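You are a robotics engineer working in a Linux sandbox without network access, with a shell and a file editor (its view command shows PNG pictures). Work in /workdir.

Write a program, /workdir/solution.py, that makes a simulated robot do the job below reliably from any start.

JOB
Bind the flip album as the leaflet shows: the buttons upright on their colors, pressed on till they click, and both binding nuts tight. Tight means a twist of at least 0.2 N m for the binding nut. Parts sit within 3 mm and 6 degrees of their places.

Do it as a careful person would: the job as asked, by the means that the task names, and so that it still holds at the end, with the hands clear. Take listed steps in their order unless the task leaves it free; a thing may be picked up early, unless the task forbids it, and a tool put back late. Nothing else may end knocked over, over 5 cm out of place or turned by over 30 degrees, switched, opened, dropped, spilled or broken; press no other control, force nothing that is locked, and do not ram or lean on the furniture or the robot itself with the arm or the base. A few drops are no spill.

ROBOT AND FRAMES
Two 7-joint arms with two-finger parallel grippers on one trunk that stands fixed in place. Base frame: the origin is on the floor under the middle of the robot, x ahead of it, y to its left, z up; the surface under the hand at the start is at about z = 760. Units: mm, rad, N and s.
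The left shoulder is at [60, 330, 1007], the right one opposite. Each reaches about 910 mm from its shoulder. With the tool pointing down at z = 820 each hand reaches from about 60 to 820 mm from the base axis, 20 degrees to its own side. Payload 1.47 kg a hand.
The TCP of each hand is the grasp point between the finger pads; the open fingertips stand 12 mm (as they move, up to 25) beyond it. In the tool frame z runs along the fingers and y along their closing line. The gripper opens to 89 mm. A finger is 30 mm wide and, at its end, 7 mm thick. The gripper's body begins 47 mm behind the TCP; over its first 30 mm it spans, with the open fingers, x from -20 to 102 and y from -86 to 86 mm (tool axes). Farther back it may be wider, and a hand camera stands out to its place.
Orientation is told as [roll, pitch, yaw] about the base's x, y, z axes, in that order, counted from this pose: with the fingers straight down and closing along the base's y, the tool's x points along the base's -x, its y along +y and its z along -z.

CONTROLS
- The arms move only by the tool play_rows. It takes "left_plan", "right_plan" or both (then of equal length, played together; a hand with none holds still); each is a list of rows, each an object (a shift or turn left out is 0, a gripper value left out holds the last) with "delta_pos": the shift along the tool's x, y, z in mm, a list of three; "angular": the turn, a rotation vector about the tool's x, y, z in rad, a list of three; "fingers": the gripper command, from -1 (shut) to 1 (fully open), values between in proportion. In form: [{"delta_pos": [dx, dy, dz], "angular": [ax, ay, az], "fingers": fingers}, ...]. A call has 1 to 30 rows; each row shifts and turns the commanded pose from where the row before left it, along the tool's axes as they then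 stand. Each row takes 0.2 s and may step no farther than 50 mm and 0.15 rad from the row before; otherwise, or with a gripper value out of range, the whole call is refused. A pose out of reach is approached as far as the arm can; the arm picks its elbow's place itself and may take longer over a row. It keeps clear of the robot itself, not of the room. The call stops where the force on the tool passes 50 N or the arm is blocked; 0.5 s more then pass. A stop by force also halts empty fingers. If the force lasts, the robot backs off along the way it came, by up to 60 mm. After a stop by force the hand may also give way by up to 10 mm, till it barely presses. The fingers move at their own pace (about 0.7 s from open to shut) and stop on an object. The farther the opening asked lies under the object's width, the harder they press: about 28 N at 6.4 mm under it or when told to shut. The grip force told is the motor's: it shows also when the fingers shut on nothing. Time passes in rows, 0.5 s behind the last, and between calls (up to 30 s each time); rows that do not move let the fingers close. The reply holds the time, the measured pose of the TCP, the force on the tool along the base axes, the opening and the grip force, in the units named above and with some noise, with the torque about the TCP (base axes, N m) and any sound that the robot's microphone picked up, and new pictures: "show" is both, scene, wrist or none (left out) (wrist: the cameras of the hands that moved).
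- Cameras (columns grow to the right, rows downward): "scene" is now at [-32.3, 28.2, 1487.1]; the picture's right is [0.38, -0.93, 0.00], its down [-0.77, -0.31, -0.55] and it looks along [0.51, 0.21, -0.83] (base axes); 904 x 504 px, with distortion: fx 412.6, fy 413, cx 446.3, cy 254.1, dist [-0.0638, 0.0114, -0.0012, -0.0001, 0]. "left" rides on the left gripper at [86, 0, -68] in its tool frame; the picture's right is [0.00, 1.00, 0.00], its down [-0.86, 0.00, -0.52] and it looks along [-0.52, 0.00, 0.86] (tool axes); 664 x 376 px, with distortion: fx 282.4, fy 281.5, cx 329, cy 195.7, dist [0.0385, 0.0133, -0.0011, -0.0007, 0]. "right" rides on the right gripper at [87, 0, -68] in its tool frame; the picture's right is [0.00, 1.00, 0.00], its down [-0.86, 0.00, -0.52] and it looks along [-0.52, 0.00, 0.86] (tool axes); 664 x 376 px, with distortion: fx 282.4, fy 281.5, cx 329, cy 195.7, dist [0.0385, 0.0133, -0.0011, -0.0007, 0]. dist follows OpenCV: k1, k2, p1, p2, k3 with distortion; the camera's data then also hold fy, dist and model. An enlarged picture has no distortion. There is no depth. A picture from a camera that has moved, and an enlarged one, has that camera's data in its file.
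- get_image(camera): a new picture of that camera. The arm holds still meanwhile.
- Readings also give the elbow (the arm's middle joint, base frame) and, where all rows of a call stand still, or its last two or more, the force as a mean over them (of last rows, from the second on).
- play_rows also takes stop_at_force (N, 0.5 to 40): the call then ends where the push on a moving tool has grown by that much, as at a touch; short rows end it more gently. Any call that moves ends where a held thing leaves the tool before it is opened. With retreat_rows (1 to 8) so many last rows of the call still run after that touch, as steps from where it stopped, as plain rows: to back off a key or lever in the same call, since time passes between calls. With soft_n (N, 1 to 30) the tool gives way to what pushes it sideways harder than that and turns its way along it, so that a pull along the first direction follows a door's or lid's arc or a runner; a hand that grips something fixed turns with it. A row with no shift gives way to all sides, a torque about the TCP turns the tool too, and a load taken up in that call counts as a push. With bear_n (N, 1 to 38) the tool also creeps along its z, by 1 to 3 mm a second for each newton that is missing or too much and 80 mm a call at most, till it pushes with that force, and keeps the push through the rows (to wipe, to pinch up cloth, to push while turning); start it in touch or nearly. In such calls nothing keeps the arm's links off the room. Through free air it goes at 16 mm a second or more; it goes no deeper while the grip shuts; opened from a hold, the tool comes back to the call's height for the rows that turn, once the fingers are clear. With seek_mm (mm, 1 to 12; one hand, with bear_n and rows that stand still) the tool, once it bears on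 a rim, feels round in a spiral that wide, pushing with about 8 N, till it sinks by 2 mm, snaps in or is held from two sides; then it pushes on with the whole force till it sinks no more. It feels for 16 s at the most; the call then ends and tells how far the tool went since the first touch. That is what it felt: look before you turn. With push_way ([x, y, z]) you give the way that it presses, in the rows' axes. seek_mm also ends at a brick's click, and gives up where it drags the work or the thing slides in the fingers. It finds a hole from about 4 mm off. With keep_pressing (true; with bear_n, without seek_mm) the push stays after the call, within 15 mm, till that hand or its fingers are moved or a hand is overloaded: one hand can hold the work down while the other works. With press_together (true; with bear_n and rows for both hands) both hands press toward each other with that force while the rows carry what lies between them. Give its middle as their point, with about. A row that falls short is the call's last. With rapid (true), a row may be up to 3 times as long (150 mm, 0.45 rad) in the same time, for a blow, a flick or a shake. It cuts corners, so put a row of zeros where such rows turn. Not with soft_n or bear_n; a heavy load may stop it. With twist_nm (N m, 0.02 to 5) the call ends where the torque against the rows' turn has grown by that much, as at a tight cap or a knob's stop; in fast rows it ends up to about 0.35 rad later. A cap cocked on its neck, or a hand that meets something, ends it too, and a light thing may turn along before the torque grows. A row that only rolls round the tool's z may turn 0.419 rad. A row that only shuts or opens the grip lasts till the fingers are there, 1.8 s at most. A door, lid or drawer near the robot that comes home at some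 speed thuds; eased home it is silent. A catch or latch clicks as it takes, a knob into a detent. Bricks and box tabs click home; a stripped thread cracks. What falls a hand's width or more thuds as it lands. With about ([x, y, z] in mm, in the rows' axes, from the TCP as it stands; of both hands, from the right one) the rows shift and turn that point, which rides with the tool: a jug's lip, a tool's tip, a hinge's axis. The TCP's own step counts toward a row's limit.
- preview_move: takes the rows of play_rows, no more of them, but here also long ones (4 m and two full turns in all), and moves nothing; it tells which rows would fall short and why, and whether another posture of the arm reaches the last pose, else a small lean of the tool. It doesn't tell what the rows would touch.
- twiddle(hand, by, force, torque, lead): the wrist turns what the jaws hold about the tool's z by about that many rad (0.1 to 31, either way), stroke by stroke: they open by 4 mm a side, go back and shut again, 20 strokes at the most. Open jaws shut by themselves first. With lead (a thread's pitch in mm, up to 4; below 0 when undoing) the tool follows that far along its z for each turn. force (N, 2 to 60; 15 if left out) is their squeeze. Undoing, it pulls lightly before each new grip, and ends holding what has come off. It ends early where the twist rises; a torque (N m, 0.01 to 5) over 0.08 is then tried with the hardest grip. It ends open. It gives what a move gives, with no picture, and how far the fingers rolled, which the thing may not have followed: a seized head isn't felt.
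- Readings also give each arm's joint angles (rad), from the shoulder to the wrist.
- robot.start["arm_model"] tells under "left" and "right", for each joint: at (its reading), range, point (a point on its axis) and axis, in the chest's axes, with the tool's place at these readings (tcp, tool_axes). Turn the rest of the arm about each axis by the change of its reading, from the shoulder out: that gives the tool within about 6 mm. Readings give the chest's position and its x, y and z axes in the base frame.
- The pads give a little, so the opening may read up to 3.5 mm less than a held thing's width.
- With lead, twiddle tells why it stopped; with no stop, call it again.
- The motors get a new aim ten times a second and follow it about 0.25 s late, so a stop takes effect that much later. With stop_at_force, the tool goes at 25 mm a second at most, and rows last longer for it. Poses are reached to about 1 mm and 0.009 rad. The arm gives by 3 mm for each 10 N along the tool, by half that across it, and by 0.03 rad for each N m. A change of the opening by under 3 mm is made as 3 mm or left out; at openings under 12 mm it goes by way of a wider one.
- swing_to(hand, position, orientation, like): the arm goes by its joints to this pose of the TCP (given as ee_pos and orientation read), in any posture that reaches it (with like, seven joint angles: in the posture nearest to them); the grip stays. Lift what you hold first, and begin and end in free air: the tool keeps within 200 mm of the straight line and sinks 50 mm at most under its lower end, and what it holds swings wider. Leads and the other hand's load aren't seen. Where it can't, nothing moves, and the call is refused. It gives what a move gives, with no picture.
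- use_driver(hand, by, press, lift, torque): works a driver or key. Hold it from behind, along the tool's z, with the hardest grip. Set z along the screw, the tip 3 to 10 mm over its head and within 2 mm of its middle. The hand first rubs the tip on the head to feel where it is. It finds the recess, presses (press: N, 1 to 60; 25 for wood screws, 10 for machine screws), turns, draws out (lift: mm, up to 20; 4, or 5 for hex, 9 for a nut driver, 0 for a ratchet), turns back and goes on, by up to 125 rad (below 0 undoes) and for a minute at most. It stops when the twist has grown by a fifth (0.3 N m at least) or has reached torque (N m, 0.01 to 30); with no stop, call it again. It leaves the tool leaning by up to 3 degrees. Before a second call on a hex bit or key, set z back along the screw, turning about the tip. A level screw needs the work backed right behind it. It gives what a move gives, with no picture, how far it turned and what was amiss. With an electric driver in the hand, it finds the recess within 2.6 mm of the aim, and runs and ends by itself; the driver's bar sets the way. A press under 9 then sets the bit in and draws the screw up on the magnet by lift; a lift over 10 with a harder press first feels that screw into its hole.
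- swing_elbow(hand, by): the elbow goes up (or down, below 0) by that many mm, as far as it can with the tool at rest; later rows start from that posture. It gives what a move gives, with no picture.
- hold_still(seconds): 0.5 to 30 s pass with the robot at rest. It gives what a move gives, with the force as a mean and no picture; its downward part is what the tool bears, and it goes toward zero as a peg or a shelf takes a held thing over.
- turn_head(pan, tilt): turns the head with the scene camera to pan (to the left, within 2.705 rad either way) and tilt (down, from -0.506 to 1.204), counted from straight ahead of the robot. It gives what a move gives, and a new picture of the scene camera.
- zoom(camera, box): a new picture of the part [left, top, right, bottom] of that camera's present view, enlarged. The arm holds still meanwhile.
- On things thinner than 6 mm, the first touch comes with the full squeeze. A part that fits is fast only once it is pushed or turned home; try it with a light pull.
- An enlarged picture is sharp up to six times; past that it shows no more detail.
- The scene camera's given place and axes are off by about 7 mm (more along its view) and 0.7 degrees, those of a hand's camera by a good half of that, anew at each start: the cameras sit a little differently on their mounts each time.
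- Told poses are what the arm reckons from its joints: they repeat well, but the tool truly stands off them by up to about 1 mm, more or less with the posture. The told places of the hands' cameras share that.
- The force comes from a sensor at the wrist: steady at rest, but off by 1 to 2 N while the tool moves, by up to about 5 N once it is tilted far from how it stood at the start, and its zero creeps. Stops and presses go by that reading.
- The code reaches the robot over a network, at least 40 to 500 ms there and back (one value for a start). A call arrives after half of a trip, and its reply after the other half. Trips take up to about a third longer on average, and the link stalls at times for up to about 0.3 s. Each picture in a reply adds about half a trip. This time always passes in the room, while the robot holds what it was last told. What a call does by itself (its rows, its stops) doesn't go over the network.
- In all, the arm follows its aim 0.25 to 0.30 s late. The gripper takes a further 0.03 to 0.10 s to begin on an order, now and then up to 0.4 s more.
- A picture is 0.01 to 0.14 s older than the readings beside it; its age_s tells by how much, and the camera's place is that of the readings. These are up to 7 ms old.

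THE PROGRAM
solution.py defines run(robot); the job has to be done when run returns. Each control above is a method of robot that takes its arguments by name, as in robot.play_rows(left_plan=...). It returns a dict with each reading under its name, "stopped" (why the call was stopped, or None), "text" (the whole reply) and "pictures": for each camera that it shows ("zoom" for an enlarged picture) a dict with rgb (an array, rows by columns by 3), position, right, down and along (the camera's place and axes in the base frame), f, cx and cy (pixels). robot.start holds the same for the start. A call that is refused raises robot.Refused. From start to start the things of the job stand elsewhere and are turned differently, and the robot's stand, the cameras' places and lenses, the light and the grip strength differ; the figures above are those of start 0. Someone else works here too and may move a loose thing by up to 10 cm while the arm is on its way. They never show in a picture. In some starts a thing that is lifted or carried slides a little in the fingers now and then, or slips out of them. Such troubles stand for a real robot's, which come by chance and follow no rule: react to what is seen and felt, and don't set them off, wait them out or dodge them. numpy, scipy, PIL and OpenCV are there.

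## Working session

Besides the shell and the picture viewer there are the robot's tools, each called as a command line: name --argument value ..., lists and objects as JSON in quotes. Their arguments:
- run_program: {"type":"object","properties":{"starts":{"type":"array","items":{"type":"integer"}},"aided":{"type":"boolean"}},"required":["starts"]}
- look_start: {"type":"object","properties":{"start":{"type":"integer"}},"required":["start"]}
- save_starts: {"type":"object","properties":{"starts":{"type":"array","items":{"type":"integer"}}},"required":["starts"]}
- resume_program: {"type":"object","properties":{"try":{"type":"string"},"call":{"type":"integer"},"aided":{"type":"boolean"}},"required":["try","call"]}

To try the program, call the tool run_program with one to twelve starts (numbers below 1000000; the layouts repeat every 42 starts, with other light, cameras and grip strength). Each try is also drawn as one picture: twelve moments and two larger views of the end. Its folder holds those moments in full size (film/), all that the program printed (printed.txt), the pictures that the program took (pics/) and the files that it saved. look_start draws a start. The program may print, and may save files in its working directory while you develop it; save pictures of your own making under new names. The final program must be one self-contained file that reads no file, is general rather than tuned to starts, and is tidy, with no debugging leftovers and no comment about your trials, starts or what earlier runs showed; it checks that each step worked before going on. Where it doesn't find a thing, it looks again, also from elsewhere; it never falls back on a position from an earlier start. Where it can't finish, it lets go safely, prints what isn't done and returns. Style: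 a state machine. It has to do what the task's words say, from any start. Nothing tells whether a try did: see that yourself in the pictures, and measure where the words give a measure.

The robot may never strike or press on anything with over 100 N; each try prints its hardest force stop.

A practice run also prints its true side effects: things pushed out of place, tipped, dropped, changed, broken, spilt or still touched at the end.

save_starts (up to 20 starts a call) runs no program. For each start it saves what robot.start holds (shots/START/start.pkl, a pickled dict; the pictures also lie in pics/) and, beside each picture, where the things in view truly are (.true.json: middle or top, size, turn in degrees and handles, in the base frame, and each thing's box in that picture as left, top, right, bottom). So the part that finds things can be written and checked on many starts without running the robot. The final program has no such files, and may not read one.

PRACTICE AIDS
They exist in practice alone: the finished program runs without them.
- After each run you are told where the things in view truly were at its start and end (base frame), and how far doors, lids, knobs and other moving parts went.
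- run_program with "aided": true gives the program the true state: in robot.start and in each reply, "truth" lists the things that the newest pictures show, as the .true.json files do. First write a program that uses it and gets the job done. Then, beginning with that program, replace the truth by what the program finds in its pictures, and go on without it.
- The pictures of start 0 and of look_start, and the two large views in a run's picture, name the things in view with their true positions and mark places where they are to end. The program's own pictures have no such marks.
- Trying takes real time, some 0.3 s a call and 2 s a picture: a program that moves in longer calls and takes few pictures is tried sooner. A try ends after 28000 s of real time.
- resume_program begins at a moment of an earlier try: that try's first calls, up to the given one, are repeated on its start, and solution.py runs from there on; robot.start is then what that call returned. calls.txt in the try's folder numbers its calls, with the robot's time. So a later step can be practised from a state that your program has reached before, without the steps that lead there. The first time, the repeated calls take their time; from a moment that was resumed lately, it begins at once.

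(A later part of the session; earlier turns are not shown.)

```bash
cd /workdir; cat src/00_head.py src/35_bench.py src/60_plan.py
```

```text
"""Binds the flip album as its leaflet shows.

The head camera finds the board and the parts on and round it. Each part is then measured with a hand
camera, picked up, measured again in the fingers, and put in its place under force control; a look at
the album confirms each step. A part that lies badly or out of the placing hand's reach is first set
down on a free spot of the board. Units: mm, rad, N and N m; poses are 4 x 4 matrices in the base frame.
"""
from collections import Counter, namedtuple
from contextlib import suppress
from functools import lru_cache
from itertools import combinations, islice, product

import cv2
import numpy as np
from scipy.ndimage import maximum_filter1d
from scipy.spatial import cKDTree
from scipy.spatial.transform import Rotation

# The workplace
TABLE_Z = 760.0
BOARD_HALF = (114.4, 405.0)
BOARD_DEPTH = 6.0
BOARD_Z = TABLE_Z + BOARD_DEPTH
RISER_Z = BOARD_Z + 9           # pages, spacers and washers are laid out on risers
RAIL_Y = 30.0                   # those of the spacers are two rails, this far to either side
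CLUTTER_Z = TABLE_Z + 11        # the top of the flat things that lie on the table
WALL_X = BOARD_HALF[0] + 40     # this far behind the board's middle things stand that lean away from it
WALL_SLOPE, WALL_GAPS = 0.3, 40.0  # and between them there are gaps that deep

# The album, whose frame lies in the middle of the back cover's top face, with x toward the posts
ALBUM_Z = BOARD_Z + 14.8
POST_X, POST_Y, POST_HEIGHT = 20.0, 40.0, 53.1
PEG_X, PEG_HEIGHT, FIELD_RADIUS = -13.0, 4.4, 12.42
THREAD_PITCH, THREAD_LENGTH, NUT_TEETH = 1.0, 8.8, 24
NUT_ENTRY = 2.6                 # how far a nut slides over its post before the thread begins
NUT_RUN = 18.0                  # how far a nut is run down at a time
NUT_TWIST, LEAST_TWIST = 0.28, 0.23  # the twist that a nut is given, and the least that counts as tight

# The robot
SHOULDER = np.array([60.0, 330.0, 1007.0])
WRIST_LENGTH, SHOULDER_OFFSET = 247.0, 76.0
FOLDED_LENGTH, ARM_LENGTH = 250.0, 630.0  # from the shoulder to the wrist
TRUNK_X = 165.0                 # the wrist stays ahead of this
MAX_ROLL = 2.7                  # of the last joint, either way
LOW_ELBOW = -0.7                # the second joint's angle under which reaching out would wind the shoulder round
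POSTURE = (0.0, -0.7, -0.45, 2.18, -0.3, 1.5)  # of the first six joints at rest
GIVE = 0.5                      # of the arm along the tool, in mm for each N
FULL_OPENING, LOOKING_OPENING, TIP_OPENING = 89.0, 70.0, 10.0
CAMERA_PLACE, CAMERA_TILT = (86.5, 0, -67.5), 0.544
UP = np.array([0.0, 0.0, 1.0])
DOWN = np.diag([-1.0, 1.0, -1.0, 1.0])
PARK = np.array([330.0, 540.0, 1060.0])

# Handling
SQUEEZE, RELEASE = 7.0, 4.0     # the opening asked under a part's width to hold it, and over it to let go
CLEARANCE = 10.0                # over everything on the way
LOWEST_TRAVEL = BOARD_Z + 26
MOST_TOOL_TILT, MOST_LEAN = 0.8, 1.25  # as it picks a part up, and as it sets one down
MOST_DROP, RIGHTING_DROP = 3.0, 20.0   # how far over the ground it lets go of a part, and of an overturned one
MOST_SKEW = 0.04                # of a button that counts as upright
TOUCH, PUSH, PRESS = 3.0, 8.0, 28.0
MAKESHIFT = 10                  # the penalty of a hold that is only used when there is no other way
MAX_SETBACKS, MAX_RELAYS = 20, 12      # in one step of the leaflet

# Pictures
FAINTEST_EDGE, FAIR_EDGE, CLEAR_EDGE = 0.8, 3.0, 5.0


class Setback(Exception):
    """Something went otherwise than planned."""


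class OutOfSight(Setback):
    """No hand camera can be brought to a place."""


# ---------------------------------------------------------------- what is known of the workplace

class Part:
    def __init__(self, kind, T):
        self.kind, self.pose = kind, T
        self.seen_by = []       # the hands that have just measured it from near by,
        self.offset = np.zeros(3)  # and how far off this pose it then showed

    @property
    def middle(self):
        return self.kind.middle(self.pose)

    @property
    def body(self):
        return moved(self.pose, self.kind.body)


class Relief:
    """The heights of everything round the board, on a grid of 1 mm."""
    HALF = np.array([300, 640])

    def __init__(self, board, wall, points):
        self.board, self.wall, self.frame = board, wall, np.linalg.inv(levelled(board, 0.0))
        x, y = np.ogrid[-self.HALF[0]:self.HALF[0] + 1, -self.HALF[1]:self.HALF[1] + 1]
        on_board = (np.abs(x) <= BOARD_HALF[0]) & (np.abs(y) <= BOARD_HALF[1])
        z = np.maximum(np.where(on_board, BOARD_Z, TABLE_Z), TABLE_Z + (x - wall) / WALL_SLOPE).astype(np.float32)
        np.maximum.at(z, self.cells(points), points[:, 2])
        self.maps = {0: z}

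    def cells(self, points):
        cells = np.clip(np.rint(moved(self.frame, points)[..., :2]).astype(int) + self.HALF, 0, 2 * self.HALF)
        return cells[..., 0], cells[..., 1]

    def heights(self, points, margin=0):
        """The greatest height within margin (whole mm) of each point."""
        if margin not in self.maps:
            self.maps[margin] = cv2.dilate(self.maps[0], cv2.getStructuringElement(cv2.MORPH_ELLIPSE, (2 * margin + 1,) * 2))
        return self.maps[margin][self.cells(points)]

    def room(self, points, margin=0):
        """How far these points may sink before one touches."""
        return (points[..., 2] - self.heights(points, margin)).min(-1)

    def overreach(self, points):
        """How far these points stand in the wall behind the board."""
        local = moved(self.frame, points)
        return max(0.0, (local[:, 0] - WALL_X - WALL_SLOPE * (local[:, 2] - TABLE_Z)).max())


class Bench:
    def __init__(self, board):
        self.board, self.album = board, levelled(board, ALBUM_Z)
        self.risers, self.loose = [], []
        self.clutter = []       # points on other things that are in the way of the step at hand
        self.dragged = []       # the ways along which a part has been dragged in that step
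        self.wall = WALL_X      # is set back where the step at hand can't be done otherwise
        self.registered = False
        self.done = 0           # steps of the leaflet

    def move(self, by):
        """Moves the board with everything on it."""
        self.board, self.album = by @ self.board, by @ self.album
        for part in {*self.risers, *self.loose}:
            part.pose = by @ part.pose

    def seat(self, index=None):
        """A step's part in its place; by default that of the step at hand."""
        kind, seat = STEPS[self.done if index is None else index]
        return Part(kind, self.album @ seat)

    def bound(self):
        return [Part(BACK_COVER, self.album), *(self.seat(index) for index in range(self.done))]

    def top_sheet(self):
        return [part for part in self.bound() if isinstance(part.kind, Sheet)][-1]

    def marks(self):
        """Where the album is measured for the step at hand: a button's field, or else the tips of the bare posts."""
        seat = self.seat()
        if seat.kind in BUTTONS:
            return [raised(seat.pose, -seat.kind.depth)]
        sides = (-1,) if self.bound()[-1].kind is NUT else (-1, 1)
        return [self.album @ level(POST_X, side * POST_Y, POST_HEIGHT) for side in sides]

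    def wanted(self):
        return Counter(step.kind for step in STEPS[self.done:])

    def mistaken(self, part, sighting):
        """Whether what is taken for this part is another one, or a button's field, which looks like its underside."""
        _, seen, view = sighting
        if part.kind in BUTTONS and tilt_of(seen.pose) > MOST_TOOL_TILT:
            if any(apart(view.slid(level(*seen.middle), mark[2, 3]), mark) < 5 for mark in self.marks()):
                return True
        return any(same_place(seen, other) for other in self.bound() + self.loose if other.kind is part.kind and other is not part)

    def update(self, part, sighting):
        """Takes over a closer measurement of a loose part; the riser that it lies on goes with it."""
        T, z = sighting.part.pose, RISER_Z + part.kind.depth
        if part in self.risers and tilt_of(T) < 0.12 and abs(T[2, 3] - z) < 4:
            part.pose = sighting.view.slid(levelled(T), z)
        else:
            self.risers = [Part(riser.kind, riser.pose) if riser is part else riser for riser in self.risers]
            part.pose = settled(sighting, self.ground(without=[part]), 0).pose
        offset = T[:3, 3] - part.pose[:3, 3]
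        part.offset = offset * min(0.8, 1.5 / max(abs(offset[2]), 0.1))

    def things(self, without=(), plus=()):
        """Points on the jig, the parts and their risers."""
        parts = [part.body for part in (*self.bound(), *self.loose, *plus) if part not in without]
        return np.vstack([moved(self.album, JIG), *parts, *(moved(part.pose, part.kind.riser) for part in self.risers)])

    def ground(self, without=()):
        """What a loose part is known to be able to rest on."""
        return Relief(self.board, np.inf, self.things(without))

    def relief(self, without=(), plus=()):
        """What the hands keep clear of."""
        return Relief(self.board, self.wall, np.vstack([self.things(without, plus), *self.clutter]))


# ---------------------------------------------------------------- planning

Grasp = namedtuple('Grasp', 'hand tool width gap')    # the tool's pose is in the part's frame
Plan = namedtuple('Plan', 'part grasp goal way')      # the way is 'bind', 'relay' or 'drag'
APPROACHES = ((12, 3, 0.0), (6, 1, 1.5))              # the opening over the width, the room round it, a penalty
BUMP = 2.5                                            # the height over which a dragged part slides with ease


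@lru_cache(None)
def grips(kind):
    """All ways to hold a kind of part: the tool's poses in the part's frame, the widths and the penalties."""
    ways = []
    for hold in kind.holds:
        for turn, pitch, depth, offset in product(hold.headings, hold.pitches, hold.depths, hold.offsets):
            on_pad = np.clip(offset, -12, 12)
            tool = pose((offset - on_pad, 0, 0), (0, pitch, 0)) @ level(on_pad, 0, depth - fingertip(hold.width))
            tool = level(*hold.centre, turn) @ DOWN @ tool
            if hold.centre[2] > 0:  # on a sheet's relief the fingertips stay over the sheet
                tool = raised(tool, max(0, 0.5 - moved(tool, gripper_body(hold.width, hold.width))[:, 2].min()))
            cost = hold.cost + 1.5 * abs(pitch - hold.pitches[0]) + 0.3 * (hold.depths[0] - depth) + abs(offset) / 16
            ways.append((tool, hold.width, cost))
    return [np.array(column) for column in zip(*ways)]


def laid_down(kind, grasp):
    """The most upright pose in which a part can be set down with this grasp, counted from the ground."""
    pitch = np.arctan2(grasp.tool[2, 0], -grasp.tool[2, 2])
    tilt = max(0.0, abs(pitch) - MOST_LEAN)
    if tilt > kind.rights_itself:
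        tilt = np.ceil(tilt / (np.pi / 2)) * np.pi / 2
    T = pose(turn=-np.sign(pitch) * tilt * grasp.tool[:3, 1])
    return shifted(T, -np.array([*at_rest(kind, T)[:2, 3], moved(T, kind.body)[:, 2].min()]))


def at_rest(kind, T):
    """The pose of a part that is let go at T."""
    body = moved(T, kind.body)
    return turned(T, body[body[:, 2].argmin()], -lean_of(T)) if tilt_of(T) < kind.rights_itself else T


def drop(kind, grasp):
    """How far over the ground the part may be when it is set down with this grasp; the gripper gets there first."""
    body = gripper_body(grasp.width, grasp.width + RELEASE)
    return max(MOST_DROP, 0.1 - moved(laid_down(kind, grasp) @ grasp.tool, body)[:, 2].min())


class Planner:
    """Finds ways to move one part. The first of the hands is preferred; so are closing lines other than
    the shunned ones, and fingers that keep away from what stands behind the board."""

    def __init__(self, bench, hands, shunned, part, ignoring=()):
        self.bench, self.hands, self.shunned, self.part = bench, hands, shunned, part
        self.relief = bench.relief(without=[part, *ignoring])

    def room(self, grasp, T, gap, margin):
        """How far the gripper stays over everything when it holds the part at T."""
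        tool = T @ grasp.tool
        if not (grasp.hand.reaches(tool) and grasp.hand.reaches(raised(tool, 60))):
            return -np.inf
        return self.relief.room(moved(tool, gripper_body(grasp.width, grasp.width + gap)), margin)

    def grasps(self, T, makeshift, most_pitch=np.inf):
        """The proper or the makeshift grasps by which the part can be picked up at T, best first."""
        tools, widths, costs = grips(self.part.kind)
        placed = T @ tools
        usable = np.flatnonzero(((costs >= MAKESHIFT) == makeshift) & (tool_tilt(tools) <= most_pitch + 0.001)
                                & (tool_tilt(placed) <= MOST_TOOL_TILT))
        costs = costs + 2.5 * tool_tilt(placed) + sum(1.5 * (np.abs(placed[:, :3, 1] @ line) > 0.9) for line in self.shunned)
        fingers = np.linalg.inv(self.bench.board)[0] @ placed
        behind = fingers[:, 3] + 15 * np.abs(fingers[:, 0]) + (widths / 2 + 20) * np.abs(fingers[:, 1]) - BOARD_HALF[0] - 20
        costs += (0.03 + 0.15 * len(self.shunned)) * np.maximum(0, behind)
        totals = costs[usable, None, None] + np.array([0, 0.5])[:, None] + [cost for _, _, cost in APPROACHES]
        for k, hand, approach in zip(*np.unravel_index(np.argsort(totals, axis=None, kind='stable'), totals.shape)):
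            gap, margin, _ = APPROACHES[approach]
            grasp = Grasp(self.hands[hand], tools[usable[k]], widths[usable[k]], gap)
            if self.room(grasp, T, gap, margin) >= 0.2:
                yield grasp

    def fits(self, grasp, seat):
        """Whether the part, held like that, can be brought to this pose in the album."""
        kind = self.part.kind
        return self.room(grasp, seat, 1, kind.seat_margin) >= -kind.seat_drop

    def direct(self, T, makeshift=False):
        """A plan that takes the part from T straight into the album."""
        kind = self.part.kind
        seats = [self.bench.seat().pose @ level(0, 0, 0, turn) for turn in kind.seat_turns]
        for grasp in self.grasps(T, makeshift, kind.seat_tilt):
            best_roll = MAX_ROLL if kind is NUT else grasp.hand.roll(T @ grasp.tool) / 2
            for seat in sorted(seats, key=lambda seat: abs(grasp.hand.roll(seat @ grasp.tool) - best_roll)):
                if self.fits(grasp, seat):
                    return Plan(self.part, grasp, seat, 'bind')
        return None

    def free_spots(self, perched):
        """Level poses with room for the part, on the bare board or perched on the spacers' rails: the roomy ones
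        first, and of those the ones near the album. Failing those, a sheet may go onto a riser."""
        kind, board = self.part.kind, self.bench.board
        body, spots = kind.body[::23] + kind.depth * UP, []
        tops = [(riser.kind, raised(np.linalg.inv(board) @ riser.pose, -riser.kind.depth)) for riser in self.bench.risers]
        places = [*lattice(span(-90, 90, 10), span(-360, 360, 15), [0]),
                  *(top[:3, 3] for other, top in tops if kind in SHEETS and other in SHEETS)]
        if perched:
            places = [moved(top, (0, side * RAIL_Y, 0)) for other, top in tops if other is SPACER for side in (-1, 1)]
        for x, y, z in places:
            for turn in ALL_ROUND[::2]:
                spot = level(x, y, z, turn)
                if np.all(np.abs(moved(spot, body)[:, :2]) < np.array(BOARD_HALF) - 20):
                    margins = [m for m in (8, 20, 30) if self.relief.room(moved(board @ spot, body), m) > -0.5]
                    if margins:
                        spots.append((np.hypot(x, y) - 6 * margins[-1] + 100 * z, board @ spot))
                    elif kind.round:
                        break
        return [spot for _, spot in sorted(spots, key=lambda spot: spot[0])]

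    def leads_on(self, T):
        """Whether the part can be bound from T or, if it is overturned there, be turned on."""
        T = at_rest(self.part.kind, T)
        if tilt_of(T) > MOST_TOOL_TILT:
            return any(self.grasps(T, False))
        return self.direct(T) or self.part.kind.depth < 4 and self.direct(T, True)

    def relay(self, grasps, onward=True, far_from=()):
        """A plan that sets the part down on a free spot far from these parts; with onward, on one from where
        the job goes on."""
        kind, held, verdicts = self.part.kind, self.part not in self.bench.loose, {}
        drops = sorted(((drop(kind, grasp), grasp) for grasp in islice(grasps, 400)), key=lambda pair: pair[0])
        drops = [pair for pair in drops[:12] if pair[0] <= (RIGHTING_DROP if kind.round or held else MOST_DROP)]
        if not drops:
            return None
        perched = onward and kind is WASHER and tilt_of(laid_down(kind, drops[0][1])) > 3  # for the fingers to get under it
        spots = [T for T in self.free_spots(perched) if all(apart(T, part.pose) > 150 for part in far_from)]
        for height, grasp in drops:
            for T in spots @ laid_down(kind, grasp) if spots else ():
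                room = self.room(grasp, T, RELEASE, 4) if grasp.hand.at_ease(T @ grasp.tool) else -np.inf
                key = T.round(1).tobytes()
                if room >= -height:
                    if onward and key not in verdicts and len(verdicts) < 40:
                        verdicts[key] = self.leads_on(T)
                    if not onward or verdicts.get(key):
                        return Plan(self.part, grasp, raised(T, max(0, -room)), 'relay')
        return None

    def drag_goals(self):
        """Poses to which the part can be dragged: first on bare spots with nothing in the way, and then, along
        ways not yet tried, wherever it gets over low things, the lower the sooner."""
        kind, T, goals = self.part.kind, self.part.pose, []
        lying = T if tilt_of(T) > (MOST_TOOL_TILT if kind.round else np.pi / 2) else levelled(T)
        lying = raised(lying, BOARD_Z - moved(lying, kind.body)[:, 2].min())
        for distance, direction in product(span(15, 125, 10), ring(1, 16)):
            bumps = -self.relief.room(self.part.body[::5] + span(4, distance, 4)[:, None, None] * direction)
            bare, propped = shifted(lying, distance * direction), shifted(T, distance * direction + bumps[-1] * UP)
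            on_board = np.all(np.abs(np.linalg.inv(self.bench.board) @ propped)[:2, 3] < np.array(BOARD_HALF) - 20)
            if bumps.max() < BUMP and abs(self.relief.room(moved(bare, kind.body[::5]))) < 0.5:
                goals.append((-1, bare))
            elif bumps.max() < 5 * BUMP and on_board and all(direction @ way < 0.8 for way in self.bench.dragged):
                goals.append((max(0, bumps.max()) // BUMP, propped))
        return [goal for _, goal in sorted(goals, key=lambda goal: goal[0])]

    def drag(self):
        """A plan that drags the part, with the fingertips on its top, to where it can be picked up."""
        T, tips = self.part.pose, gripper_body(TIP_OPENING, TIP_OPENING)
        surface = Relief(self.bench.board, np.inf, self.part.body)
        tools = [tool_at(self.part.middle + aside, turn)
                 for aside, turn in product(ring(0, 1) + ring(6, 8) + ring(12, 8), ALL_ROUND)]
        tools = [raised(tool, -surface.room(moved(tool, tips))) for tool in tools]
        tools = [tool for tool in tools if self.relief.room(moved(tool, tips), 1) > 1]
        for goal in self.drag_goals() if tools else ():
            shifts = np.linspace(0, (goal - T)[:3, 3] * (1, 1, 0), 30)
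            grasps = (self.grasps(goal, makeshift) for makeshift in {False, self.part.kind.depth < 4})
            if self.direct(goal) or any(self.relay(some, onward=False) for some in grasps):
                for tool, hand in product(tools, self.hands):
                    if (hand.reaches(tool) and hand.reaches(shifted(tool, shifts[-1] + 60 * UP))
                            and self.relief.room(moved(tool, tips) + shifts[:, None], 1).min() > 1):
                        return Plan(self.part, Grasp(hand, np.linalg.inv(T) @ tool, TIP_OPENING, 0), goal, 'drag')
        return None


def viewpoints(hand, relief, target, first_heading, distance):
    """Poses from which a hand's camera has a clear view of a point, best first."""
    outward = np.cross((0, 0, 1), hand.shoulder - target)
    for tilt, turn in product((0, 0.2, 0.4, 0.6), sorted(wrapped(ALL_ROUND), key=abs)):
        tool = tool_at(target, first_heading + turn, tilt * outward / np.linalg.norm(outward)) @ level(-20, 0, -distance)
        sight = np.linspace(target, (tool @ hand.mount)[:3, 3], 80)[6:]
        if (hand.reaches(tool) and relief.room(sight, 3) > 0
                and relief.room(moved(tool, gripper_body(LOOKING_OPENING, LOOKING_OPENING)), 8) >= CLEARANCE):
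            yield tool
```

```bash
cd /workdir; sed -n 1,300p src/70_job.py
```

```text
# ---------------------------------------------------------------- the job

TILES = (-315, -105, 105, 315)  # the places along the board of which the head takes enlarged pictures
CHART_HEIGHT = 11.0             # of the loose parts' tops over the board


class Job:
    """The state machine. Each state returns the next one, or raises a Setback, which leads to recover."""

    def __init__(self, robot):
        self.link = Link(robot)
        self.hands = [Hand(self.link, 'left'), Hand(self.link, 'right')]  # the hand at work comes first
        self.bench = self.part = self.plan = None
        self.begin_step()

    @property
    def hand(self):
        return self.hands[0]

    def run(self):
        state = self.survey
        while state:
            try:
                state = state()
            except Setback as setback:
                print(f'Setback: {setback}.')
                self.setbacks += 1
                state = self.recover if self.setbacks <= MAX_SETBACKS else self.give_up

    # ------------------------------------------------------------ states

    def survey(self):
        """Finds the board and the parts with the head camera."""
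        for hand in self.hands:
            hand.go(hand.rest_pose(), 40.0)
            hand.straighten()
        views, board = self.head_views()
        self.bench = Bench(levelled(board, BOARD_Z))
        for sighting in sightings(self.head_charts(views, board), self.bench.wanted(), self.bench.bound()):
            _, part, view = sighting
            if len(part.kind.riser):
                self.bench.risers.append(Part(part.kind, view.slid(levelled(part.pose), RISER_Z + part.kind.depth)))
                self.bench.loose.append(self.bench.risers[-1])
            else:
                self.bench.loose.append(settled(sighting, self.bench.ground(), 11))
        return self.register

    def register(self):
        """Measures the album with a hand camera, and moves all that the head has found to match."""
        bench = self.bench
        sheet = bench.top_sheet()
        view = self.inspect(sheet, 40, np.pi / 2 + self.setbacks, 130)
        score, seen, _ = measure(view, sheet, 32 + 3 * self.setbacks, sheet.kind.yaws(0.07))
        if score < sheet.kind.least_score:
            raise Setback('the album does not show clearly')
        bench.move(view.slid(levelled(seen.pose), sheet.pose[2, 3]) @ np.linalg.inv(sheet.pose))
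        bench.registered = True
        return self.choose

    def choose(self):
        """Plans how to get a part for the step at hand into the album."""
        bench = self.bench
        if bench.done == len(STEPS):
            return self.finish
        if self.relays > MAX_RELAYS:
            return self.give_up
        if self.hand.wound and not any(part.seen_by for part in bench.loose):
            self.park()
        seat = bench.seat()
        parts = [part for part in bench.loose if part.kind is seat.kind]
        if not parts:
            return self.search
        parts = [part for part in parts if part not in bench.risers] or parts
        parts.sort(key=lambda part: (not part.seen_by, apart(part.pose, seat.pose)))
        self.plan = next(filter(None, self.plans(parts)), None)
        self.part = self.plan.part if self.plan else parts[0]
        if self.plan and self.plan.grasp.hand in self.part.seen_by:
            return self.drag if self.plan.way == 'drag' else self.pick
        if self.plan or not self.part.seen_by:
            return self.look
        if bench.wall == WALL_X:
            bench.wall, self.part.seen_by = WALL_X + WALL_GAPS, []
        elif bench.clutter or any(hand.unreached for hand in self.hands):
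            self.forget_obstacles()
        else:
            self.forget(self.part)
            raise Setback(f'there is no way to pick up the {seat.kind.name}')
        return self.choose

    def look(self):
        """Measures the chosen part from near by, with the hand that is to pick it up."""
        part, first = self.part, heading(self.hand.pose)
        if self.plan:
            self.employ(self.plan.grasp.hand)
            first = heading(part.pose @ self.plan.grasp.tool)
        meant = self.hand
        if not self.examine(part, first):
            self.forget(part)
            raise Setback(f'the {part.kind.name} is not where it was seen')
        part.seen_by.append(meant)
        return self.choose

    def drag(self):
        """Drags a part into the open with a light touch of the fingertips."""
        part, grasp, goal, _ = self.plan
        self.employ(grasp.hand)
        hand, tool, shift = self.hand, part.pose @ grasp.tool, (goal - part.pose)[:3, 3] * (1, 1, 0)
        self.bench.dragged.append(shift / np.linalg.norm(shift))
        hand.travel(raised(tool, 20), self.bench.relief(), grasp.width)
        free = hand.push
        if hand.approach(tool, UP, (8, -4)) < 4:
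            hand.ease(free + 1)
            hand.go(shifted(hand.aim, shift), 3.0, bear_n=TOUCH + 1)
        part.pose, part.seen_by = goal, []
        self.relays, self.shunned = self.relays + 1, []
        self.withdraw()
        return self.choose

    def pick(self):
        part, grasp = self.plan.part, self.plan.grasp
        self.employ(grasp.hand)
        hand, seen = self.hand, shifted(part.pose, part.offset)
        tool, up = seen @ grasp.tool, seen[:3, 2] if tilt_of(seen) < MOST_TOOL_TILT else UP
        for other in self.bench.loose:
            other.seen_by = []
        hand.travel(shifted(tool, 30 * up), self.bench.relief(), grasp.width + grasp.gap)
        free = hand.push
        grounded = self.bench.relief(without=[part]).room(moved(part.pose @ grasp.tool, hand.body(grasp.width))) < 1
        if hand.approach(tool, up, (22, 12, -3 if grounded else 0)) > 2.5 + grounded:
            self.bench.clutter.append(hand.fingertips())
            self.shunned.append(tool[:3, 1])
            raise Setback(f'the fingers met something over the {part.kind.name}')
        hand.ease(free)
        before = hand.pose
        hand.grip(grasp.width - SQUEEZE)
        if not hand.holds(grasp.width) or (hand.pose[:3, 3] - before[:3, 3]) @ up > 2:
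            hand.grip(grasp.width + grasp.gap)
            self.shunned.append(tool[:3, 1])
            raise Setback(f'the fingers did not get hold of the {part.kind.name}')
        held = np.linalg.inv(hand.pose) @ seen
        centring = (np.linalg.inv(grasp.tool) - held)[1, 3]
        hand.load = Load(part.kind, shifted(held, (0, centring, 0)), grasp.width)
        self.bench.loose.remove(part)
        hand.go(shifted(hand.aim, 12 * up), 6.0)
        return self.carry

    def carry(self):
        """Brings the part over its free spot, or over the album to where the marks show past it."""
        hand, bench, relief = self.hand, self.bench, self.bench.relief()
        tool = self.plan.goal @ self.plan.grasp.tool
        if self.plan.way == 'relay':
            hand.travel(raised(tool, 20), relief)
            return self.set_down
        tool = raised(tool, ALBUM_Z + POST_HEIGHT + CLEARANCE + hand.load.kind.depth - self.plan.goal[2, 3])
        marks = np.vstack([moved(mark, ring(FIELD_RADIUS, 8) if hand.load.kind in BUTTONS else [(0, 0, 0), (0, 0, -THREAD_LENGTH)])
                           for mark in bench.marks()])
        around = (shifted(tool, aside) for radius in span(0, 100, 5) for aside in ring(radius, 12))
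        around = (T for T in around if hand.reaches(T) and not relief.overreach(moved(T, hand.body())))
        hand.travel(next(hand.sighting_poses(around, marks, 7 + min(self.setbacks, 5)), tool), relief)
        return self.align

    def unload(self):
        """Plans to set down the part that the hand holds."""
        planner = Planner(self.bench, self.hands, [], self.hand.carried)
        plan = planner.relay([self.plan.grasp]) or planner.relay([self.plan.grasp], onward=False)
        if plan is None:
            raise Setback('there is no free spot')
        self.plan = plan
        return self.carry

    def set_down(self):
        hand, goal, free = self.hand, self.plan.goal, self.hand.push
        hand.approach(goal @ self.plan.grasp.tool, UP, (6, -3))
        hand.ease(free)
        kind = hand.release().kind
        height = self.bench.relief().room(moved(goal, kind.body))
        self.bench.loose.append(Part(kind, at_rest(kind, raised(goal, -height))))
        self.relays, self.shunned = self.relays + 1, []
        self.withdraw()
        return self.choose

    def align(self):
        """Measures how the part sits in the fingers, and where the album stands."""
        hand, kind = self.hand, self.hand.load.kind
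        seen = measure_load(hand)
        if seen is not None:
            hand.load = hand.load._replace(pose=np.linalg.inv(hand.pose) @ seen)
        elif self.setbacks < 5:
            raise Setback(f'the {kind.name} does not show clearly in the fingers')
        self.plan = self.plan._replace(grasp=self.plan.grasp._replace(tool=np.linalg.inv(hand.load.pose)))
        room = self.bench.relief().room(moved(self.seated_tool(), gripper_body(hand.load.width, hand.load.width)))
        if tool_tilt(self.plan.grasp.tool) > kind.seat_tilt + 0.15 or room < -kind.seat_drop - 4:
            return self.unload
        self.bench.album = find_album(hand, self.bench, 15 if self.setbacks > self.misses else 6)
        return self.insert

    def insert(self):
        """Lowers the part onto the posts or its peg till it rests."""
        hand, kind, tool = self.hand, self.hand.load.kind, self.seated_tool()
        if self.misses > 1:
            tool = shifted(tool, ring(1.0, 5)[2 * self.misses % 5])
        entry, rest = kind.heights(STEPS[self.bench.done].seat)
        hand.go(raised(tool, hand.pose[2, 3] - tool[2, 3]), 12.0)
        self.placing, free = True, hand.force
        highest, lowest = max(entry - 3, rest + 1.5 + 0.2 * self.misses), max(entry - 5, rest - 4)
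        height = hand.approach(tool, UP, (entry + 6, entry + 2.5, lowest))
        for _ in range(2):
            if highest < height < entry + 2:
                aside = hand.coax(free)
                tool, self.bench.album = shifted(tool, aside), shifted(self.bench.album, aside)
                height = hand.approach(tool, UP, (lowest,))
        if height > highest or (kind is NUT and height < rest - 3):
            self.misses += 1
            raise Setback(f'the {kind.name} did not go on')
        return self.press if kind in BUTTONS else self.start_nut if kind is NUT else self.slide

    def slide(self):
        """Leads the part down the posts, joggling it where it catches."""
        hand = self.hand
        home = raised(hand.aim, self.bench.seat().pose[2, 3] - hand.carried.pose[2, 3])
        height, width = hand.pose[2, 3] - home[2, 3], hand.load.width
        lowest = max(0, -self.bench.relief().room(moved(home, gripper_body(width, width))))
        for aside, force in zip([np.zeros(3)] * 2 + ring(0.7, 3), (TOUCH + 1, 6, 6, 6, PUSH)):
            if height > lowest + 3.5:
                height = hand.approach(shifted(home, aside), UP, [h for h in (3, -2) if h < height - 1], force)
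        hand.ease()
        return self.let_go

    def press(self):
        """Presses the button on till it clicks, unless it has slid in the fingers since it was measured."""
        seen = measure_load(self.hand)
        if seen is not None and self.setbacks < 3:
            slip = np.linalg.inv(self.hand.carried.pose) @ seen
            if np.hypot(*slip[:2, 3]) > 1.5 or abs(yaw_of(slip)) > 0.05 or tilt_of(slip) > 0.08:
                raise Setback('the button has slid in the fingers')
        self.press_down()
        return self.let_go

    def push(self):
        """Pushes a part that isn't quite home down with the fingertips."""
        hand, bench, seat = self.hand, self.bench, self.bench.seat()
        spot = moved(seat.pose, seat.kind.holes).mean(0) if len(seat.kind.holes) else seat.pose[:3, 3]
        tool = self.across_album(spot + UP * fingertip(TIP_OPENING))
        hand.travel(raised(tool, ALBUM_Z + POST_HEIGHT + CLEARANCE - spot[2]), bench.relief(plus=[seat]), TIP_OPENING)
        if seat.kind in BUTTONS:
            if hand.approach(tool, UP, (10, -1)) > -0.5:
                self.press_down()
        else:
            hand.approach(tool, UP, (4, -2), PUSH)
        self.withdraw()
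        return self.check

    def swivel(self):
        """Turns a button upright on its peg, in strokes that are short enough for the gap between its neighbours."""
        hand, seat, width = self.hand, self.bench.seat(), 2 * Button.radius
        strokes = int(abs(self.skew) / 0.4) + 1
        tool = self.across_album(seat.pose[:3, 3] + UP * (fingertip(width) - 7))
        first, last = (tool_at(tool[:3, 3], heading(tool) + share * self.skew / strokes) for share in (0.5, -0.5))
        hand.travel(raised(first, 20), self.bench.relief(plus=[seat]), width + 2 * RELEASE)
        if hand.approach(first, UP, (10, 0)) > 2.5:
            raise Setback('the fingers do not get round the button')
        for _ in range(strokes):
            hand.go(first)
            hand.grip(width - SQUEEZE)
            hand.go(last)
            hand.grip(width + RELEASE)
        self.withdraw()
        return self.check

    def start_nut(self):
        """Turns the nut about its post as far as the wrist goes, so that the thread takes it."""
        hand = self.hand
        hand.play(screwing(hand.aim, hand.carried.pose[:3, 3], hand.present_roll() + MAX_ROLL - 0.5, 0.14))
        hand.release()
        return self.tighten

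    def tighten(self):
        """Runs the nut down with the fingertips, then turns it with the hardest grip till the twist is enough."""
        hand, seat, width = self.hand, self.bench.seat().pose, 2 * NUT.radius
        tool = tool_at(seat[:3, 3] + UP * (fingertip(width) - 5), hand.bearing(hand.pose) - np.pi)
        hand.travel(raised(tool, 25), self.bench.relief(plus=[Part(NUT, raised(seat, 7))]), width + 12)
        if hand.approach(tool, UP, (0,)) > 3:
            raise Setback('the fingers do not get round the nut')
        for _ in range(3):
            hand.twiddle(NUT_RUN)
            hand.grip(width + 12)
            hand.go(tool)
            self.fast = hand.wrench(seat[:3, 3], width) >= LEAST_TWIST
            hand.grip(width + 12)
            if self.fast:
                break
            hand.go(tool)
        self.withdraw()
        return self.check

    def let_go(self):
        self.hand.release()
        self.withdraw()
        return self.check
```

```bash
cd /workdir; sed -n 300,570p src/70_job.py
```

```text
    def check(self):
        """Looks whether the part sits in its place, and helps it there if it is on its way."""
        bench, kind = self.bench, self.bench.seat().kind
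        _, rest = kind.heights(STEPS[bench.done].seat)
        score, miss = self.seating(rest)
        started = score >= kind.least_score - 0.15 and np.hypot(*miss[:2, 3]) < 4
        if started and kind.seated(miss) and (self.fast or not rest):
            self.skew = yaw_of(miss)
            if kind in BUTTONS and score >= kind.least_score and abs(self.skew) > MOST_SKEW:
                self.relays += 1
                return self.swivel if self.relays <= MAX_RELAYS else self.give_up
            bench.done, bench.wall = bench.done + 1, WALL_X
            self.forget_obstacles()
            self.begin_step()
            return self.choose
        if self.helps < 2 and (started or not (rest or self.helps)):
            self.helps += 1
            return self.tighten if kind is NUT else self.push
        if not (started and kind is NUT):
            self.placing, self.fast, self.helps, self.last_seen = False, False, 0, bench.seat()
        raise Setback(f'the {kind.name} is not in its place')

    def search(self):
        """Looks for a part that is missing for the step at hand, till a find stands a close look."""
        bench, kind, false = self.bench, self.bench.seat().kind, []
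        lost, self.last_seen = self.last_seen, None
        for sighting in self.finds(lost, false):
            part = settled(sighting, bench.ground(), 4)
            if self.examine(part, heading(self.hand.pose)):
                bench.loose.append(part)
                return self.choose
            false.append(part)
        if not any(part.kind is kind for part in bench.loose):
            self.last_seen = lost
        bench.wall = WALL_X + WALL_GAPS
        self.setbacks += 2
        raise Setback(f'the {kind.name} is nowhere to be seen')

    def recover(self):
        """Lifts the hand clear and takes the job up again, now and then with the other hand."""
        if self.bench is None:
            return self.survey
        hand = self.hand
        if hand.lost:
            self.last_seen, hand.lost = hand.lost, None
        self.withdraw()
        if hand.wound:
            self.park()
        if hand.load:
            self.placing = False
            return self.carry if self.setbacks % 4 and hand.reaches(self.plan.goal @ self.plan.grasp.tool) else self.unload
        if self.placing:
            return self.check
        if self.setbacks % 5 == 4:
            self.employ(self.hands[1])
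        return self.register if not self.bench.registered else self.search if self.last_seen else self.choose

    def give_up(self):
        """Sets down what the hand holds, if need be right where it is, and tells what is left undone."""
        hand = self.hand
        with suppress(Setback):
            for state in (self.withdraw, self.unload, self.carry, self.set_down) if hand.load else ():
                state()
        with suppress(Setback):
            if hand.load:
                hand.approach(raised(hand.aim, TABLE_Z - hand.pose[2, 3]), UP, (0,))
                hand.release()
            if self.bench:
                self.withdraw()
                self.park()
        print('Not done:', ', '.join(step.kind.name for step in STEPS[self.bench.done if self.bench else 0:]))

    def finish(self):
        with suppress(Setback):
            self.park()
        print('The album is bound.')

    # ------------------------------------------------------------ what the states share

    def begin_step(self):
        self.setbacks = self.misses = self.helps = self.relays = 0
        self.shunned = []       # closing lines along which a grasp has failed
        self.placing = False    # whether the part may be in the album by now
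        self.fast = False       # whether the button has been pressed on, or the nut turned tight
        self.skew = 0.0         # how far the part has shown to be turned in its place
        self.last_seen = None   # a part that has gone missing, as it was last seen

    def plans(self, parts):
        """Plans for these parts, the simplest first; the last resorts are to move a neighbour out of the
        way, and to drag the part, which comes first once several grasps have failed."""
        planners = [Planner(self.bench, self.hands, self.shunned, part) for part in parts]
        part = parts[0]
        if len(self.shunned) > 2:
            yield planners[0].drag()
        for makeshift in (False, True):
            yield from (planner.direct(planner.part.pose, makeshift) for planner in planners)
            yield from (planner.relay(planner.grasps(planner.part.pose, makeshift)) for planner in planners)
        if part.seen_by:
            if not any(planners[0].grasps(part.pose, False)):
                yield from self.clearings(part, lambda planner: any(planner.grasps(part.pose, False)))
            yield planners[0].drag()
            yield from self.clearings(part, Planner.drag)

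    def clearings(self, part, gets_on):
        """Plans that move a neighbour of a part away, if a planner gets on without it, or without all the nearest."""
        near = sorted(set(self.bench.loose) - {part}, key=lambda other: apart(part.pose, other.pose))[:3]
        for group in (*([other] for other in near), near):
            for other in group if gets_on(Planner(self.bench, self.hands, [], part, group)) else ():
                planner = Planner(self.bench, self.hands, self.shunned, other)
                yield planner.relay(planner.grasps(other.pose, False), onward=False, far_from=[part])

    def seated_tool(self):
        """The tool's pose once the part that it holds is in its place."""
        seat, part = self.bench.seat().pose, self.hand.carried
        turn = min(part.kind.seat_turns, key=lambda turn: abs(wrapped(yaw_of(part.pose) - yaw_of(seat) - turn)))
        return seat @ level(0, 0, 0, turn) @ self.plan.grasp.tool

    def across_album(self, place):
        """The tool's pose at this place, with the fingers closing across the row of buttons."""
        tools = [tool_at(place, yaw_of(self.bench.album) + turn) for turn in ACROSS]
        return min(tools, key=lambda tool: abs(self.hand.roll(tool)) + 9 * (not self.hand.reaches(tool)))

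    def press_down(self):
        """Presses straight down till something clicks or the push is as hard as a button can need."""
        hand, lowest = self.hand, self.bench.seat().pose[2, 3] + fingertip(self.hand.opening) - 12
        self.link.heard = ''
        for _ in range(4):
            hard = hand.go(raised(hand.aim, -8), 0.8, stop_at_force=PRESS - hand.push) or hand.push > PRESS - 5
            self.fast = 'snap' in self.link.heard or (hard and self.helps > 0)
            if hard or self.fast or hand.pose[2, 3] < lowest:
                break
        hand.ease()

    def examine(self, part, first_heading):
        """Measures a loose part from near by. Returns whether it is there."""
        bench = self.bench
        headings, (x, y, z) = [first_heading, first_heading + np.pi / 2], part.pose[:3, 2]
        if not part.kind.round and abs(z) < 0.95:
            headings.insert(0, np.arctan2(-y * z, -x * z))  # the camera faces a part that leans
        with suppress(OutOfSight):
            for turn in headings:
                view = self.inspect(part, 22, turn)
                sighting = measure_loose(view, part)
                if sighting.score >= part.kind.least_score and not bench.mistaken(part, sighting):
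                    bench.update(part, sighting)
                    bench.clutter.append(find_clutter(view, bench, part))
                    part.seen_by.append(self.hand)
                    return True
        return False

    def seating(self, highest):
        """How clearly the step's part shows in its place or up to so far over it, and its pose counted from that
        place. Unless it clearly sits well, it is looked at from three sides."""
        fits = []
        for turn in (0, np.pi / 2, -np.pi / 2):
            view = self.inspect(self.bench.seat(), 12, heading(self.hand.pose) + turn)
            seat = self.bench.seat()
            higher = [raised(seat.pose, height) for height in span(0, highest, 3.5)[1:]]
            score, seen, _ = measure(view, seat, 4, seat.kind.yaws(np.pi if seat.kind.round else 0.05), higher)
            fits.append((score, np.linalg.inv(seat.pose) @ seen.pose))
            if score >= seat.kind.least_score and seat.kind.seated(fits[-1][1]):
                return fits[-1]
        return max(fits, key=lambda fit: fit[0])

    def forget(self, part):
        """Has a part searched for anew."""
        self.last_seen = part
        self.bench.loose.remove(part)

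    def forget_obstacles(self):
        self.bench.clutter, self.bench.dragged = [], []
        for hand in self.hands:
            hand.unreached = []

    def withdraw(self):
        """Lifts the hand straight up till it and its load are over everything near."""
        hand = self.hand
        room = self.bench.relief().room(moved(hand.pose, hand.body()), 8)
        if room < 2 * CLEARANCE:
            hand.go(raised(hand.aim, min(2 * CLEARANCE - room, 70)), 8.0)

    def park(self):
        hand = self.hand
        if hand.wound or apart(hand.pose, hand.rest_pose()) > 20:
            with suppress(Setback):
                hand.travel(hand.rest_pose(), self.bench.relief())
            hand.straighten()

    def employ(self, hand):
        """Puts a hand to work while the other one rests."""
        if hand is not self.hand:
            self.park()
            self.hands.reverse()
            self.bench.album = levelled(self.bench.album, ALBUM_Z)  # each arm reckons heights a little differently
        if not hand.calibrated:
            place = moved(self.bench.board, (-30, np.clip(hand.shoulder[1] - self.bench.board[1, 3], -250, 0), 130))
            hand.travel(tool_at(place, np.pi / 2 + 0.2 * self.setbacks), self.bench.relief())  # the board is the backdrop
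            hand.calibrate()

    def inspect(self, part, margin, first_heading, distance=110):
        """A view of a part from near by, with the hand at work if that gets there."""
        relief, target = self.bench.relief(without=[part]), np.array([*part.middle[:2], part.body[:, 2].max()])
        for hand in list(self.hands):
            tool = next(viewpoints(hand, relief, target, first_heading, distance), None)
            if tool is not None:
                self.employ(hand)
                hand.travel(tool, self.bench.relief(plus=[part]), LOOKING_OPENING)
                return hand.view_past(part.body[::7], margin)
        raise OutOfSight(f'no hand gets a view of the {part.kind.name}')

    def head_views(self):
        """Enlarged pictures along the board, and the board's pose as the head camera has it."""
        for turn in (None, (0.0, 0.95), (0.4, 0.95), (-0.4, 0.95)):
            reply = self.link.call('turn_head', pan=turn[0], tilt=turn[1]) if turn else self.link.call('get_image', camera='scene')
            wide = View(reply['pictures']['scene'])
            board = find_board(wide)
            if board is not None:
                views = [View(self.link.zoom('scene', wide.camera, moved(board, lattice([-150, 160], [y - 150, y + 150], [0]))))
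                         for y in TILES]
                return views, fit_board(views, board)
        raise Setback('the board is not in sight')

    def head_charts(self, views, board):
        relief = self.bench.relief(without=self.bench.loose)
        for view in views:
            view.camera = self.bench.board @ np.linalg.inv(board) @ view.camera
        return [Chart(view, relief, (0, y, CHART_HEIGHT), (relief.wall + 6, 175)) for view, y in zip(views, TILES)]

    def hand_charts(self, x, y, first_heading):
        """Charts of the ground round this place of the board, and of the album's top."""
        bench = self.bench
        margin, top = 70 if bench.seat().kind.round else 110, bench.top_sheet().pose[2, 3] - BOARD_Z
        view = self.inspect(Part(WASHER, bench.board @ level(x, y, 70)), margin, first_heading + np.pi * self.setbacks, 120)
        relief = bench.relief(without=bench.loose)
        return [Chart(view, relief, (x, y, CHART_HEIGHT), (170, 170)), Chart(view, relief, (0, 0, top + 6), (50, 80))]

    def finds(self, lost, false):
        """Sightings of what may be the missing part, other than the false ones: round the place where it was
        last seen, from the head, and all along the board."""
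        bench, near = self.bench, []
        wanted = Counter({bench.seat().kind: 2})

        def known():
            return bench.bound() + bench.loose + false

        for turn in ACROSS if lost else ():
            x, y, _ = moved(np.linalg.inv(bench.board), lost.middle)
            charts = self.hand_charts(np.clip(x, -60, 60), np.clip(y, -400, 400), turn)
            yield from sightings(charts, wanted, known())
            if not lost.kind.round:
                yield from find_fallen(charts[0], lost, known(), 0)
                near.append(charts[0])
        for chart in near if bench.seat().kind in SHEETS else ():
            yield from find_fallen(chart, lost, known(), np.pi)
        self.park()
        yield from sightings(self.head_charts(*self.head_views()), wanted, known())
        for y in span(-360, 360, 120):
            yield from sightings(self.hand_charts(0, y, np.pi / 2), wanted, known())


def run(robot):
    Job(robot).run()
```

```bash
cd /workdir; cat dev/nw.py; cat dev/exp_resume.py; ls runs | tail -8; ls runs/063*; cat dev/wrap.py
```

```text
from p0 import *
def world(f):
    d=pickle.load(open(f,'rb')); job=Job(R); job.link.now.update(d['now'])
    job.bench=b=Bench(d['board']); b.album=d['album']; b.done=d['done']; b.wall=WALL_X
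    b.loose=[Part(KINDS[n],T) for n,T in d['loose']]
    for n,T in d['risers']:
        b.risers.append(next((p for p in b.loose if p.kind.name==n and np.allclose(p.pose,T)),Part(KINDS[n],T)))
    n,T=d['part'][0]; return job,Part(KINDS[n],T)
def chain(job,part):
    b=job.bench; k=part.kind; out=f'{k.name} {(np.linalg.inv(b.board)@part.pose)[:3,3].round()} t{np.degrees(tilt_of(part.pose)):.0f}'
    for n in range(5):
        b.loose.append(part); part.seen_by=list(job.hands)
        t0=time.time(); plan=next(filter(None,job.plans([part])),None); dt=time.time()-t0
        b.loose.remove(part)
        if plan is None: out+=f' NONE({dt:.0f}s)'; break
        if plan.part is not part:
            out+=f'\n     OTHER {plan.part.kind.name}'; plan.part.pose=at_rest(plan.part.kind,plan.goal); continue
        g=plan.grasp; h=b.relief().room(moved(plan.goal,k.body)); tool=part.pose@g.tool
        out+=f'\n     {plan.way} {g.hand.name[0]}[w{g.width:.0f} gap {g.gap} tip{moved(g.tool,(0,0,fingertip(g.width))).round(1)} roll {g.hand.roll(tool):.1f} tooltilt {np.degrees(tool_tilt(tool)):.0f}>{np.degrees(tool_tilt(plan.goal@g.tool)):.0f} part {np.degrees(tilt_of(plan.goal)):.0f} h {h:.1f} {(np.linalg.inv(b.board)@plan.goal)[:3,3].round()} {dt:.0f}s]'
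        if plan.way=='bind': break
        part=Part(k,at_rest(k,raised(plan.goal,-h)) if plan.way=='relay' else plan.goal)
    return out
if __name__=='__main__':
    for f in sys.argv[2:][int(sys.argv[1])::2]:
        print(f,chain(*world(f'/workdir/runs/{f}.pkl')),flush=True)

# ---- experiment: take up a job in the middle, with the part lost over the album
_init, _reg = Bench.__init__, Job.register
def init_(self, board):
    _init(self, board); self.done = RESUME_DONE
def register_(self):
    Sheet.least_score = 0.45
    try: nxt = _reg(self)
    finally: del Sheet.least_score
    b = self.bench
    if not any(p.kind is b.seat().kind for p in b.loose): self.last_seen = Part(b.seat().kind, shifted(b.seat().pose, RESUME_LOST))
    return nxt
_check = Job.check
def check_(self):
    nxt = _check(self)
    return self.finish if self.bench.done > RESUME_DONE + RESUME_MORE else nxt
Bench.__init__, Job.register, Job.check = init_, register_, check_
RESUME_MORE = 0
_link = Link.__init__
def link_(self, robot):
    _link(self, robot) if 'pictures' in robot.start else (robot.start.update(pictures={}), _link(self, robot))
    for c in ('scene', 'left', 'right'): self.lenses[c] = robot.get_image(camera=c)['pictures'][c]
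Link.__init__ = link_
062_start172
062_start173
062_start174
062_start175
062_start176
062_start177
062_start178
063_start174
calls.txt
film
film.png
log.txt
noway1133.pkl
noway1224.pkl
noway1309.pkl
noway1385.pkl
noway1470.pkl
noway1558.pkl
noway1669.pkl
noway1758.pkl
noway544.pkl
noway630.pkl
noway710.pkl
noway796.pkl
noway897.pkl
pics
printed.txt
solution.py
views.pkl


# ================================================================ development wrapper
import pickle, time, traceback, builtins
print = builtins.print
np.set_printoptions(precision=2, suppress=True, linewidth=220)
_log = open('log.txt', 'w')
_job = None
_views = []
def log(*a):
    builtins.print(f"{_job.link.now['t']:7.1f}", *a, file=_log, flush=True)
def desc(T): return f'{T[:3,3]} yaw {np.degrees(yaw_of(T)):.1f} lean {np.round(np.degrees(lean_of(T)[:2]),1)}'
def truth_of(part):
    n = part.kind.name
    tt = [t for t in (_job.link.now.get('truth') or []) if t['name'].split()[0] == n.split()[0] or n in t['name']]
    if not tt: return ''
    c = part.middle + (part.pose[:3, 2] * 3 if 'page' in n else part.pose[:3, 2] * 2.2 if 'cover' in n else 0)
    t = min(tt, key=lambda t: np.linalg.norm(c - t['centre']))
    return f"| err {c - t['centre']} true yaw {t['yaw']} tilt {t['tilt']}"
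def keep(tag, view, kind, T):
    _views.append(dict(tag=tag, t=_job.link.now['t'], jpg=cv2.imencode('.png', view.rgb)[1], camera=view.camera, f=view.f, centre=view.centre,
                       hidden=cv2.imencode('.png', view.hidden)[1], kind=kind, T=T, done=_job.bench.done, album=_job.bench.album, truth=_job.link.now.get('truth'), tool=_job.hand.pose, opening=_job.hand.opening))
_measure, _find_album, _sightings, _find_mark = measure, find_album, sightings, find_mark
_quiet = [False]
def measure(view, part, *a, **k):
    s = _measure(view, part, *a, **k)
    if not _quiet[0]:
        d = np.linalg.inv(part.pose) @ s.part.pose
        log(f'   measure#{len(_views)}', part.kind.name, f'{s.score:.2f}', 'shift', s.part.pose[:3, 3] - part.pose[:3, 3], f'turn {np.degrees(turn_of(d))}', desc(s.part.pose), truth_of(s.part))
        keep('measure', view, part.kind.name, (part.pose, s.part.pose))
    return s
_measure_loose = measure_loose
def measure_loose(view, part):
    q, _quiet[0] = _quiet[0], True
    try: s = _measure_loose(view, part)
    finally: _quiet[0] = q
    if not q:
        log(f'   measure#{len(_views)}', part.kind.name, f'{s.score:.2f}', 'shift', s.part.middle - part.middle, f'tilt {np.degrees(tilt_of(s.part.pose)):.0f}', desc(s.part.pose), truth_of(s.part))
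        keep('measure', view, part.kind.name, (part.pose, s.part.pose))
    return s
def find_mark(hand, outline, T, *within):
    global locate
    l0 = locate
    def l1(view, *a, **k):
        o = l0(view, *a, **k)
        log(f'   mark#{len(_views)} {o[1]:.2f} shift', o[0][:3, 3] - T[:3, 3]); keep('mark', view, outline.__name__, (T, o[0])); return o
    locate = l1
    try: return _find_mark(hand, outline, T, *within)
    finally: locate = l0
def find_album(hand, bench, within):
    T = _find_album(hand, bench, within)
    log('   album shift', T[:3, 3] - bench.album[:3, 3], desc(T))
    return T
_refine = refine
def refine(views, outline, T, spread, reaches):
    o = _refine(views, outline, T, spread, reaches)
    if tuple(reaches) == (0.8, 0.5, 0.3):
        k = _job.hand.load.kind
        log(f'   holes#{len(_views)} {o[1]:.2f} shift', o[0][:3, 3] - T[:3, 3], 'turn', np.degrees(turn_of(np.linalg.inv(T) @ o[0])), truth_of(Part(k, o[0])))
        for v in views: keep('holes', v, k.name, (T, o[0]))
    return o
def sightings(charts, wanted, known):
    _quiet[0] = True
    try: out = _sightings(charts, wanted, known)
    finally: _quiet[0] = False
    log(f'   sightings#{len(_views)}', len(out), 'of', sum(wanted.values()), 'missing', [k.name for k in wanted - Counter(s.part.kind for s in out)])
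    for s in out:
        if len(out) < 6 or s.part.kind.round: log('      ', s.part.kind.name, f'{s.score:.2f}', desc(np.linalg.inv(_job.bench.board) @ s.part.pose), f'tilt {np.degrees(tilt_of(s.part.pose)):.0f}')
    for c in charts: keep('chart', c.view, 'chart', (c.relief.board, c.frame))
    return out
_find_fallen = find_fallen
def find_fallen(chart, part, known, roll):
    view = chart.view
    out = _find_fallen(chart, part, known, roll)
    for s in out: log(f'   fallen#{len(_views)}', part.kind.name, f'{s.score:.2f}', 'shift', s.part.middle - part.middle, desc(s.part.pose), truth_of(s.part))
    keep('fallen', view, part.kind.name, (part.pose, out[0].part.pose if out else part.pose))
    return out
def run(robot):
    global _job, print
    job = _job = Job(robot)
    call = job.link.call
    ncalls = [0]
    def logged(control, **k):
        r = call(control, **k); ncalls[0] += 1
        h = next((n for n in ('left', 'right') if n + '_plan' in k or k.get('hand') == n), None)
        if h:
            log(f'      c{ncalls[0]}', control[:4], h[0], len(k.get(h + '_plan', [])), k.get('stop_at_force', k.get('twist_nm', '')), np.array(r[h + '_ee_pos']), np.array(r[h + '_orientation']), 'F', np.array(r[h + '_ft_force']), 'w', r[h + '_gripper_width'], r[h + '_grasp_force'],
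                r.get('heard') or '', f"q {np.round(r[h + '_joint angles'], 1)}" if len(k.get(h + '_plan', [])) > 10 or control == 'swing_elbow' else '', f"Tz {r[h + '_torque'][2]}" if job.bench and job.bench.done > 15 else '', r.get('fingers rolled', ''), (r['stopped'] or '')[:110])
        return r
    job.link.call = logged
    def traced(name):
        f = getattr(job, name)
        def g():
            log(name.upper(), f'step {job.bench.done if job.bench else -1} (after call {ncalls[0]})')
            t0 = time.process_time()
            try: nxt = f()
            except Setback as e:
                log('!! SETBACK', e)
                if 'no way' in str(e):
                    b = job.bench; P = lambda ps: [(p.kind.name, p.pose) for p in ps]
                    pickle.dump(dict(board=b.board, album=b.album, done=b.done, wall=b.wall, loose=P(b.loose), risers=P(b.risers), part=P([job.last_seen]), now={k: v for k, v in job.link.now.items() if k != 'pictures'}), open(f"noway{int(job.link.now['t'])}.pkl", 'wb'))
                raise
            if name == 'choose' and job.plan and job.bench.done < 18:
                p = job.plan; g_ = p.grasp
                log('   plan', p.part.kind.name, g_.hand.name, p.way.upper(), 'gap', g_.gap, 'w', g_.width, 'G', desc(g_.tool @ DOWN), 'tool', desc(p.part.pose @ g_.tool @ DOWN), 'goal', desc(p.goal), f'cpu {time.process_time()-t0:.1f}')
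            if name == 'calibrate': pass
            return nxt
        return g
    for name in 'survey register choose look drag pick carry unload slide set_down align insert press push swivel start_nut tighten let_go check search recover give_up finish'.split():
        if hasattr(job, name): setattr(job, name, traced(name))
    print_ = print
    print = lambda *a: None if str(a[0]).startswith('Setback') else print_(*a)
    try: job.run()
    except Exception:
        log(traceback.format_exc()); print(traceback.format_exc()[-600:])
    log('END', job.bench and job.bench.done)
    pickle.dump(_views, open('views.pkl', 'wb'))
```

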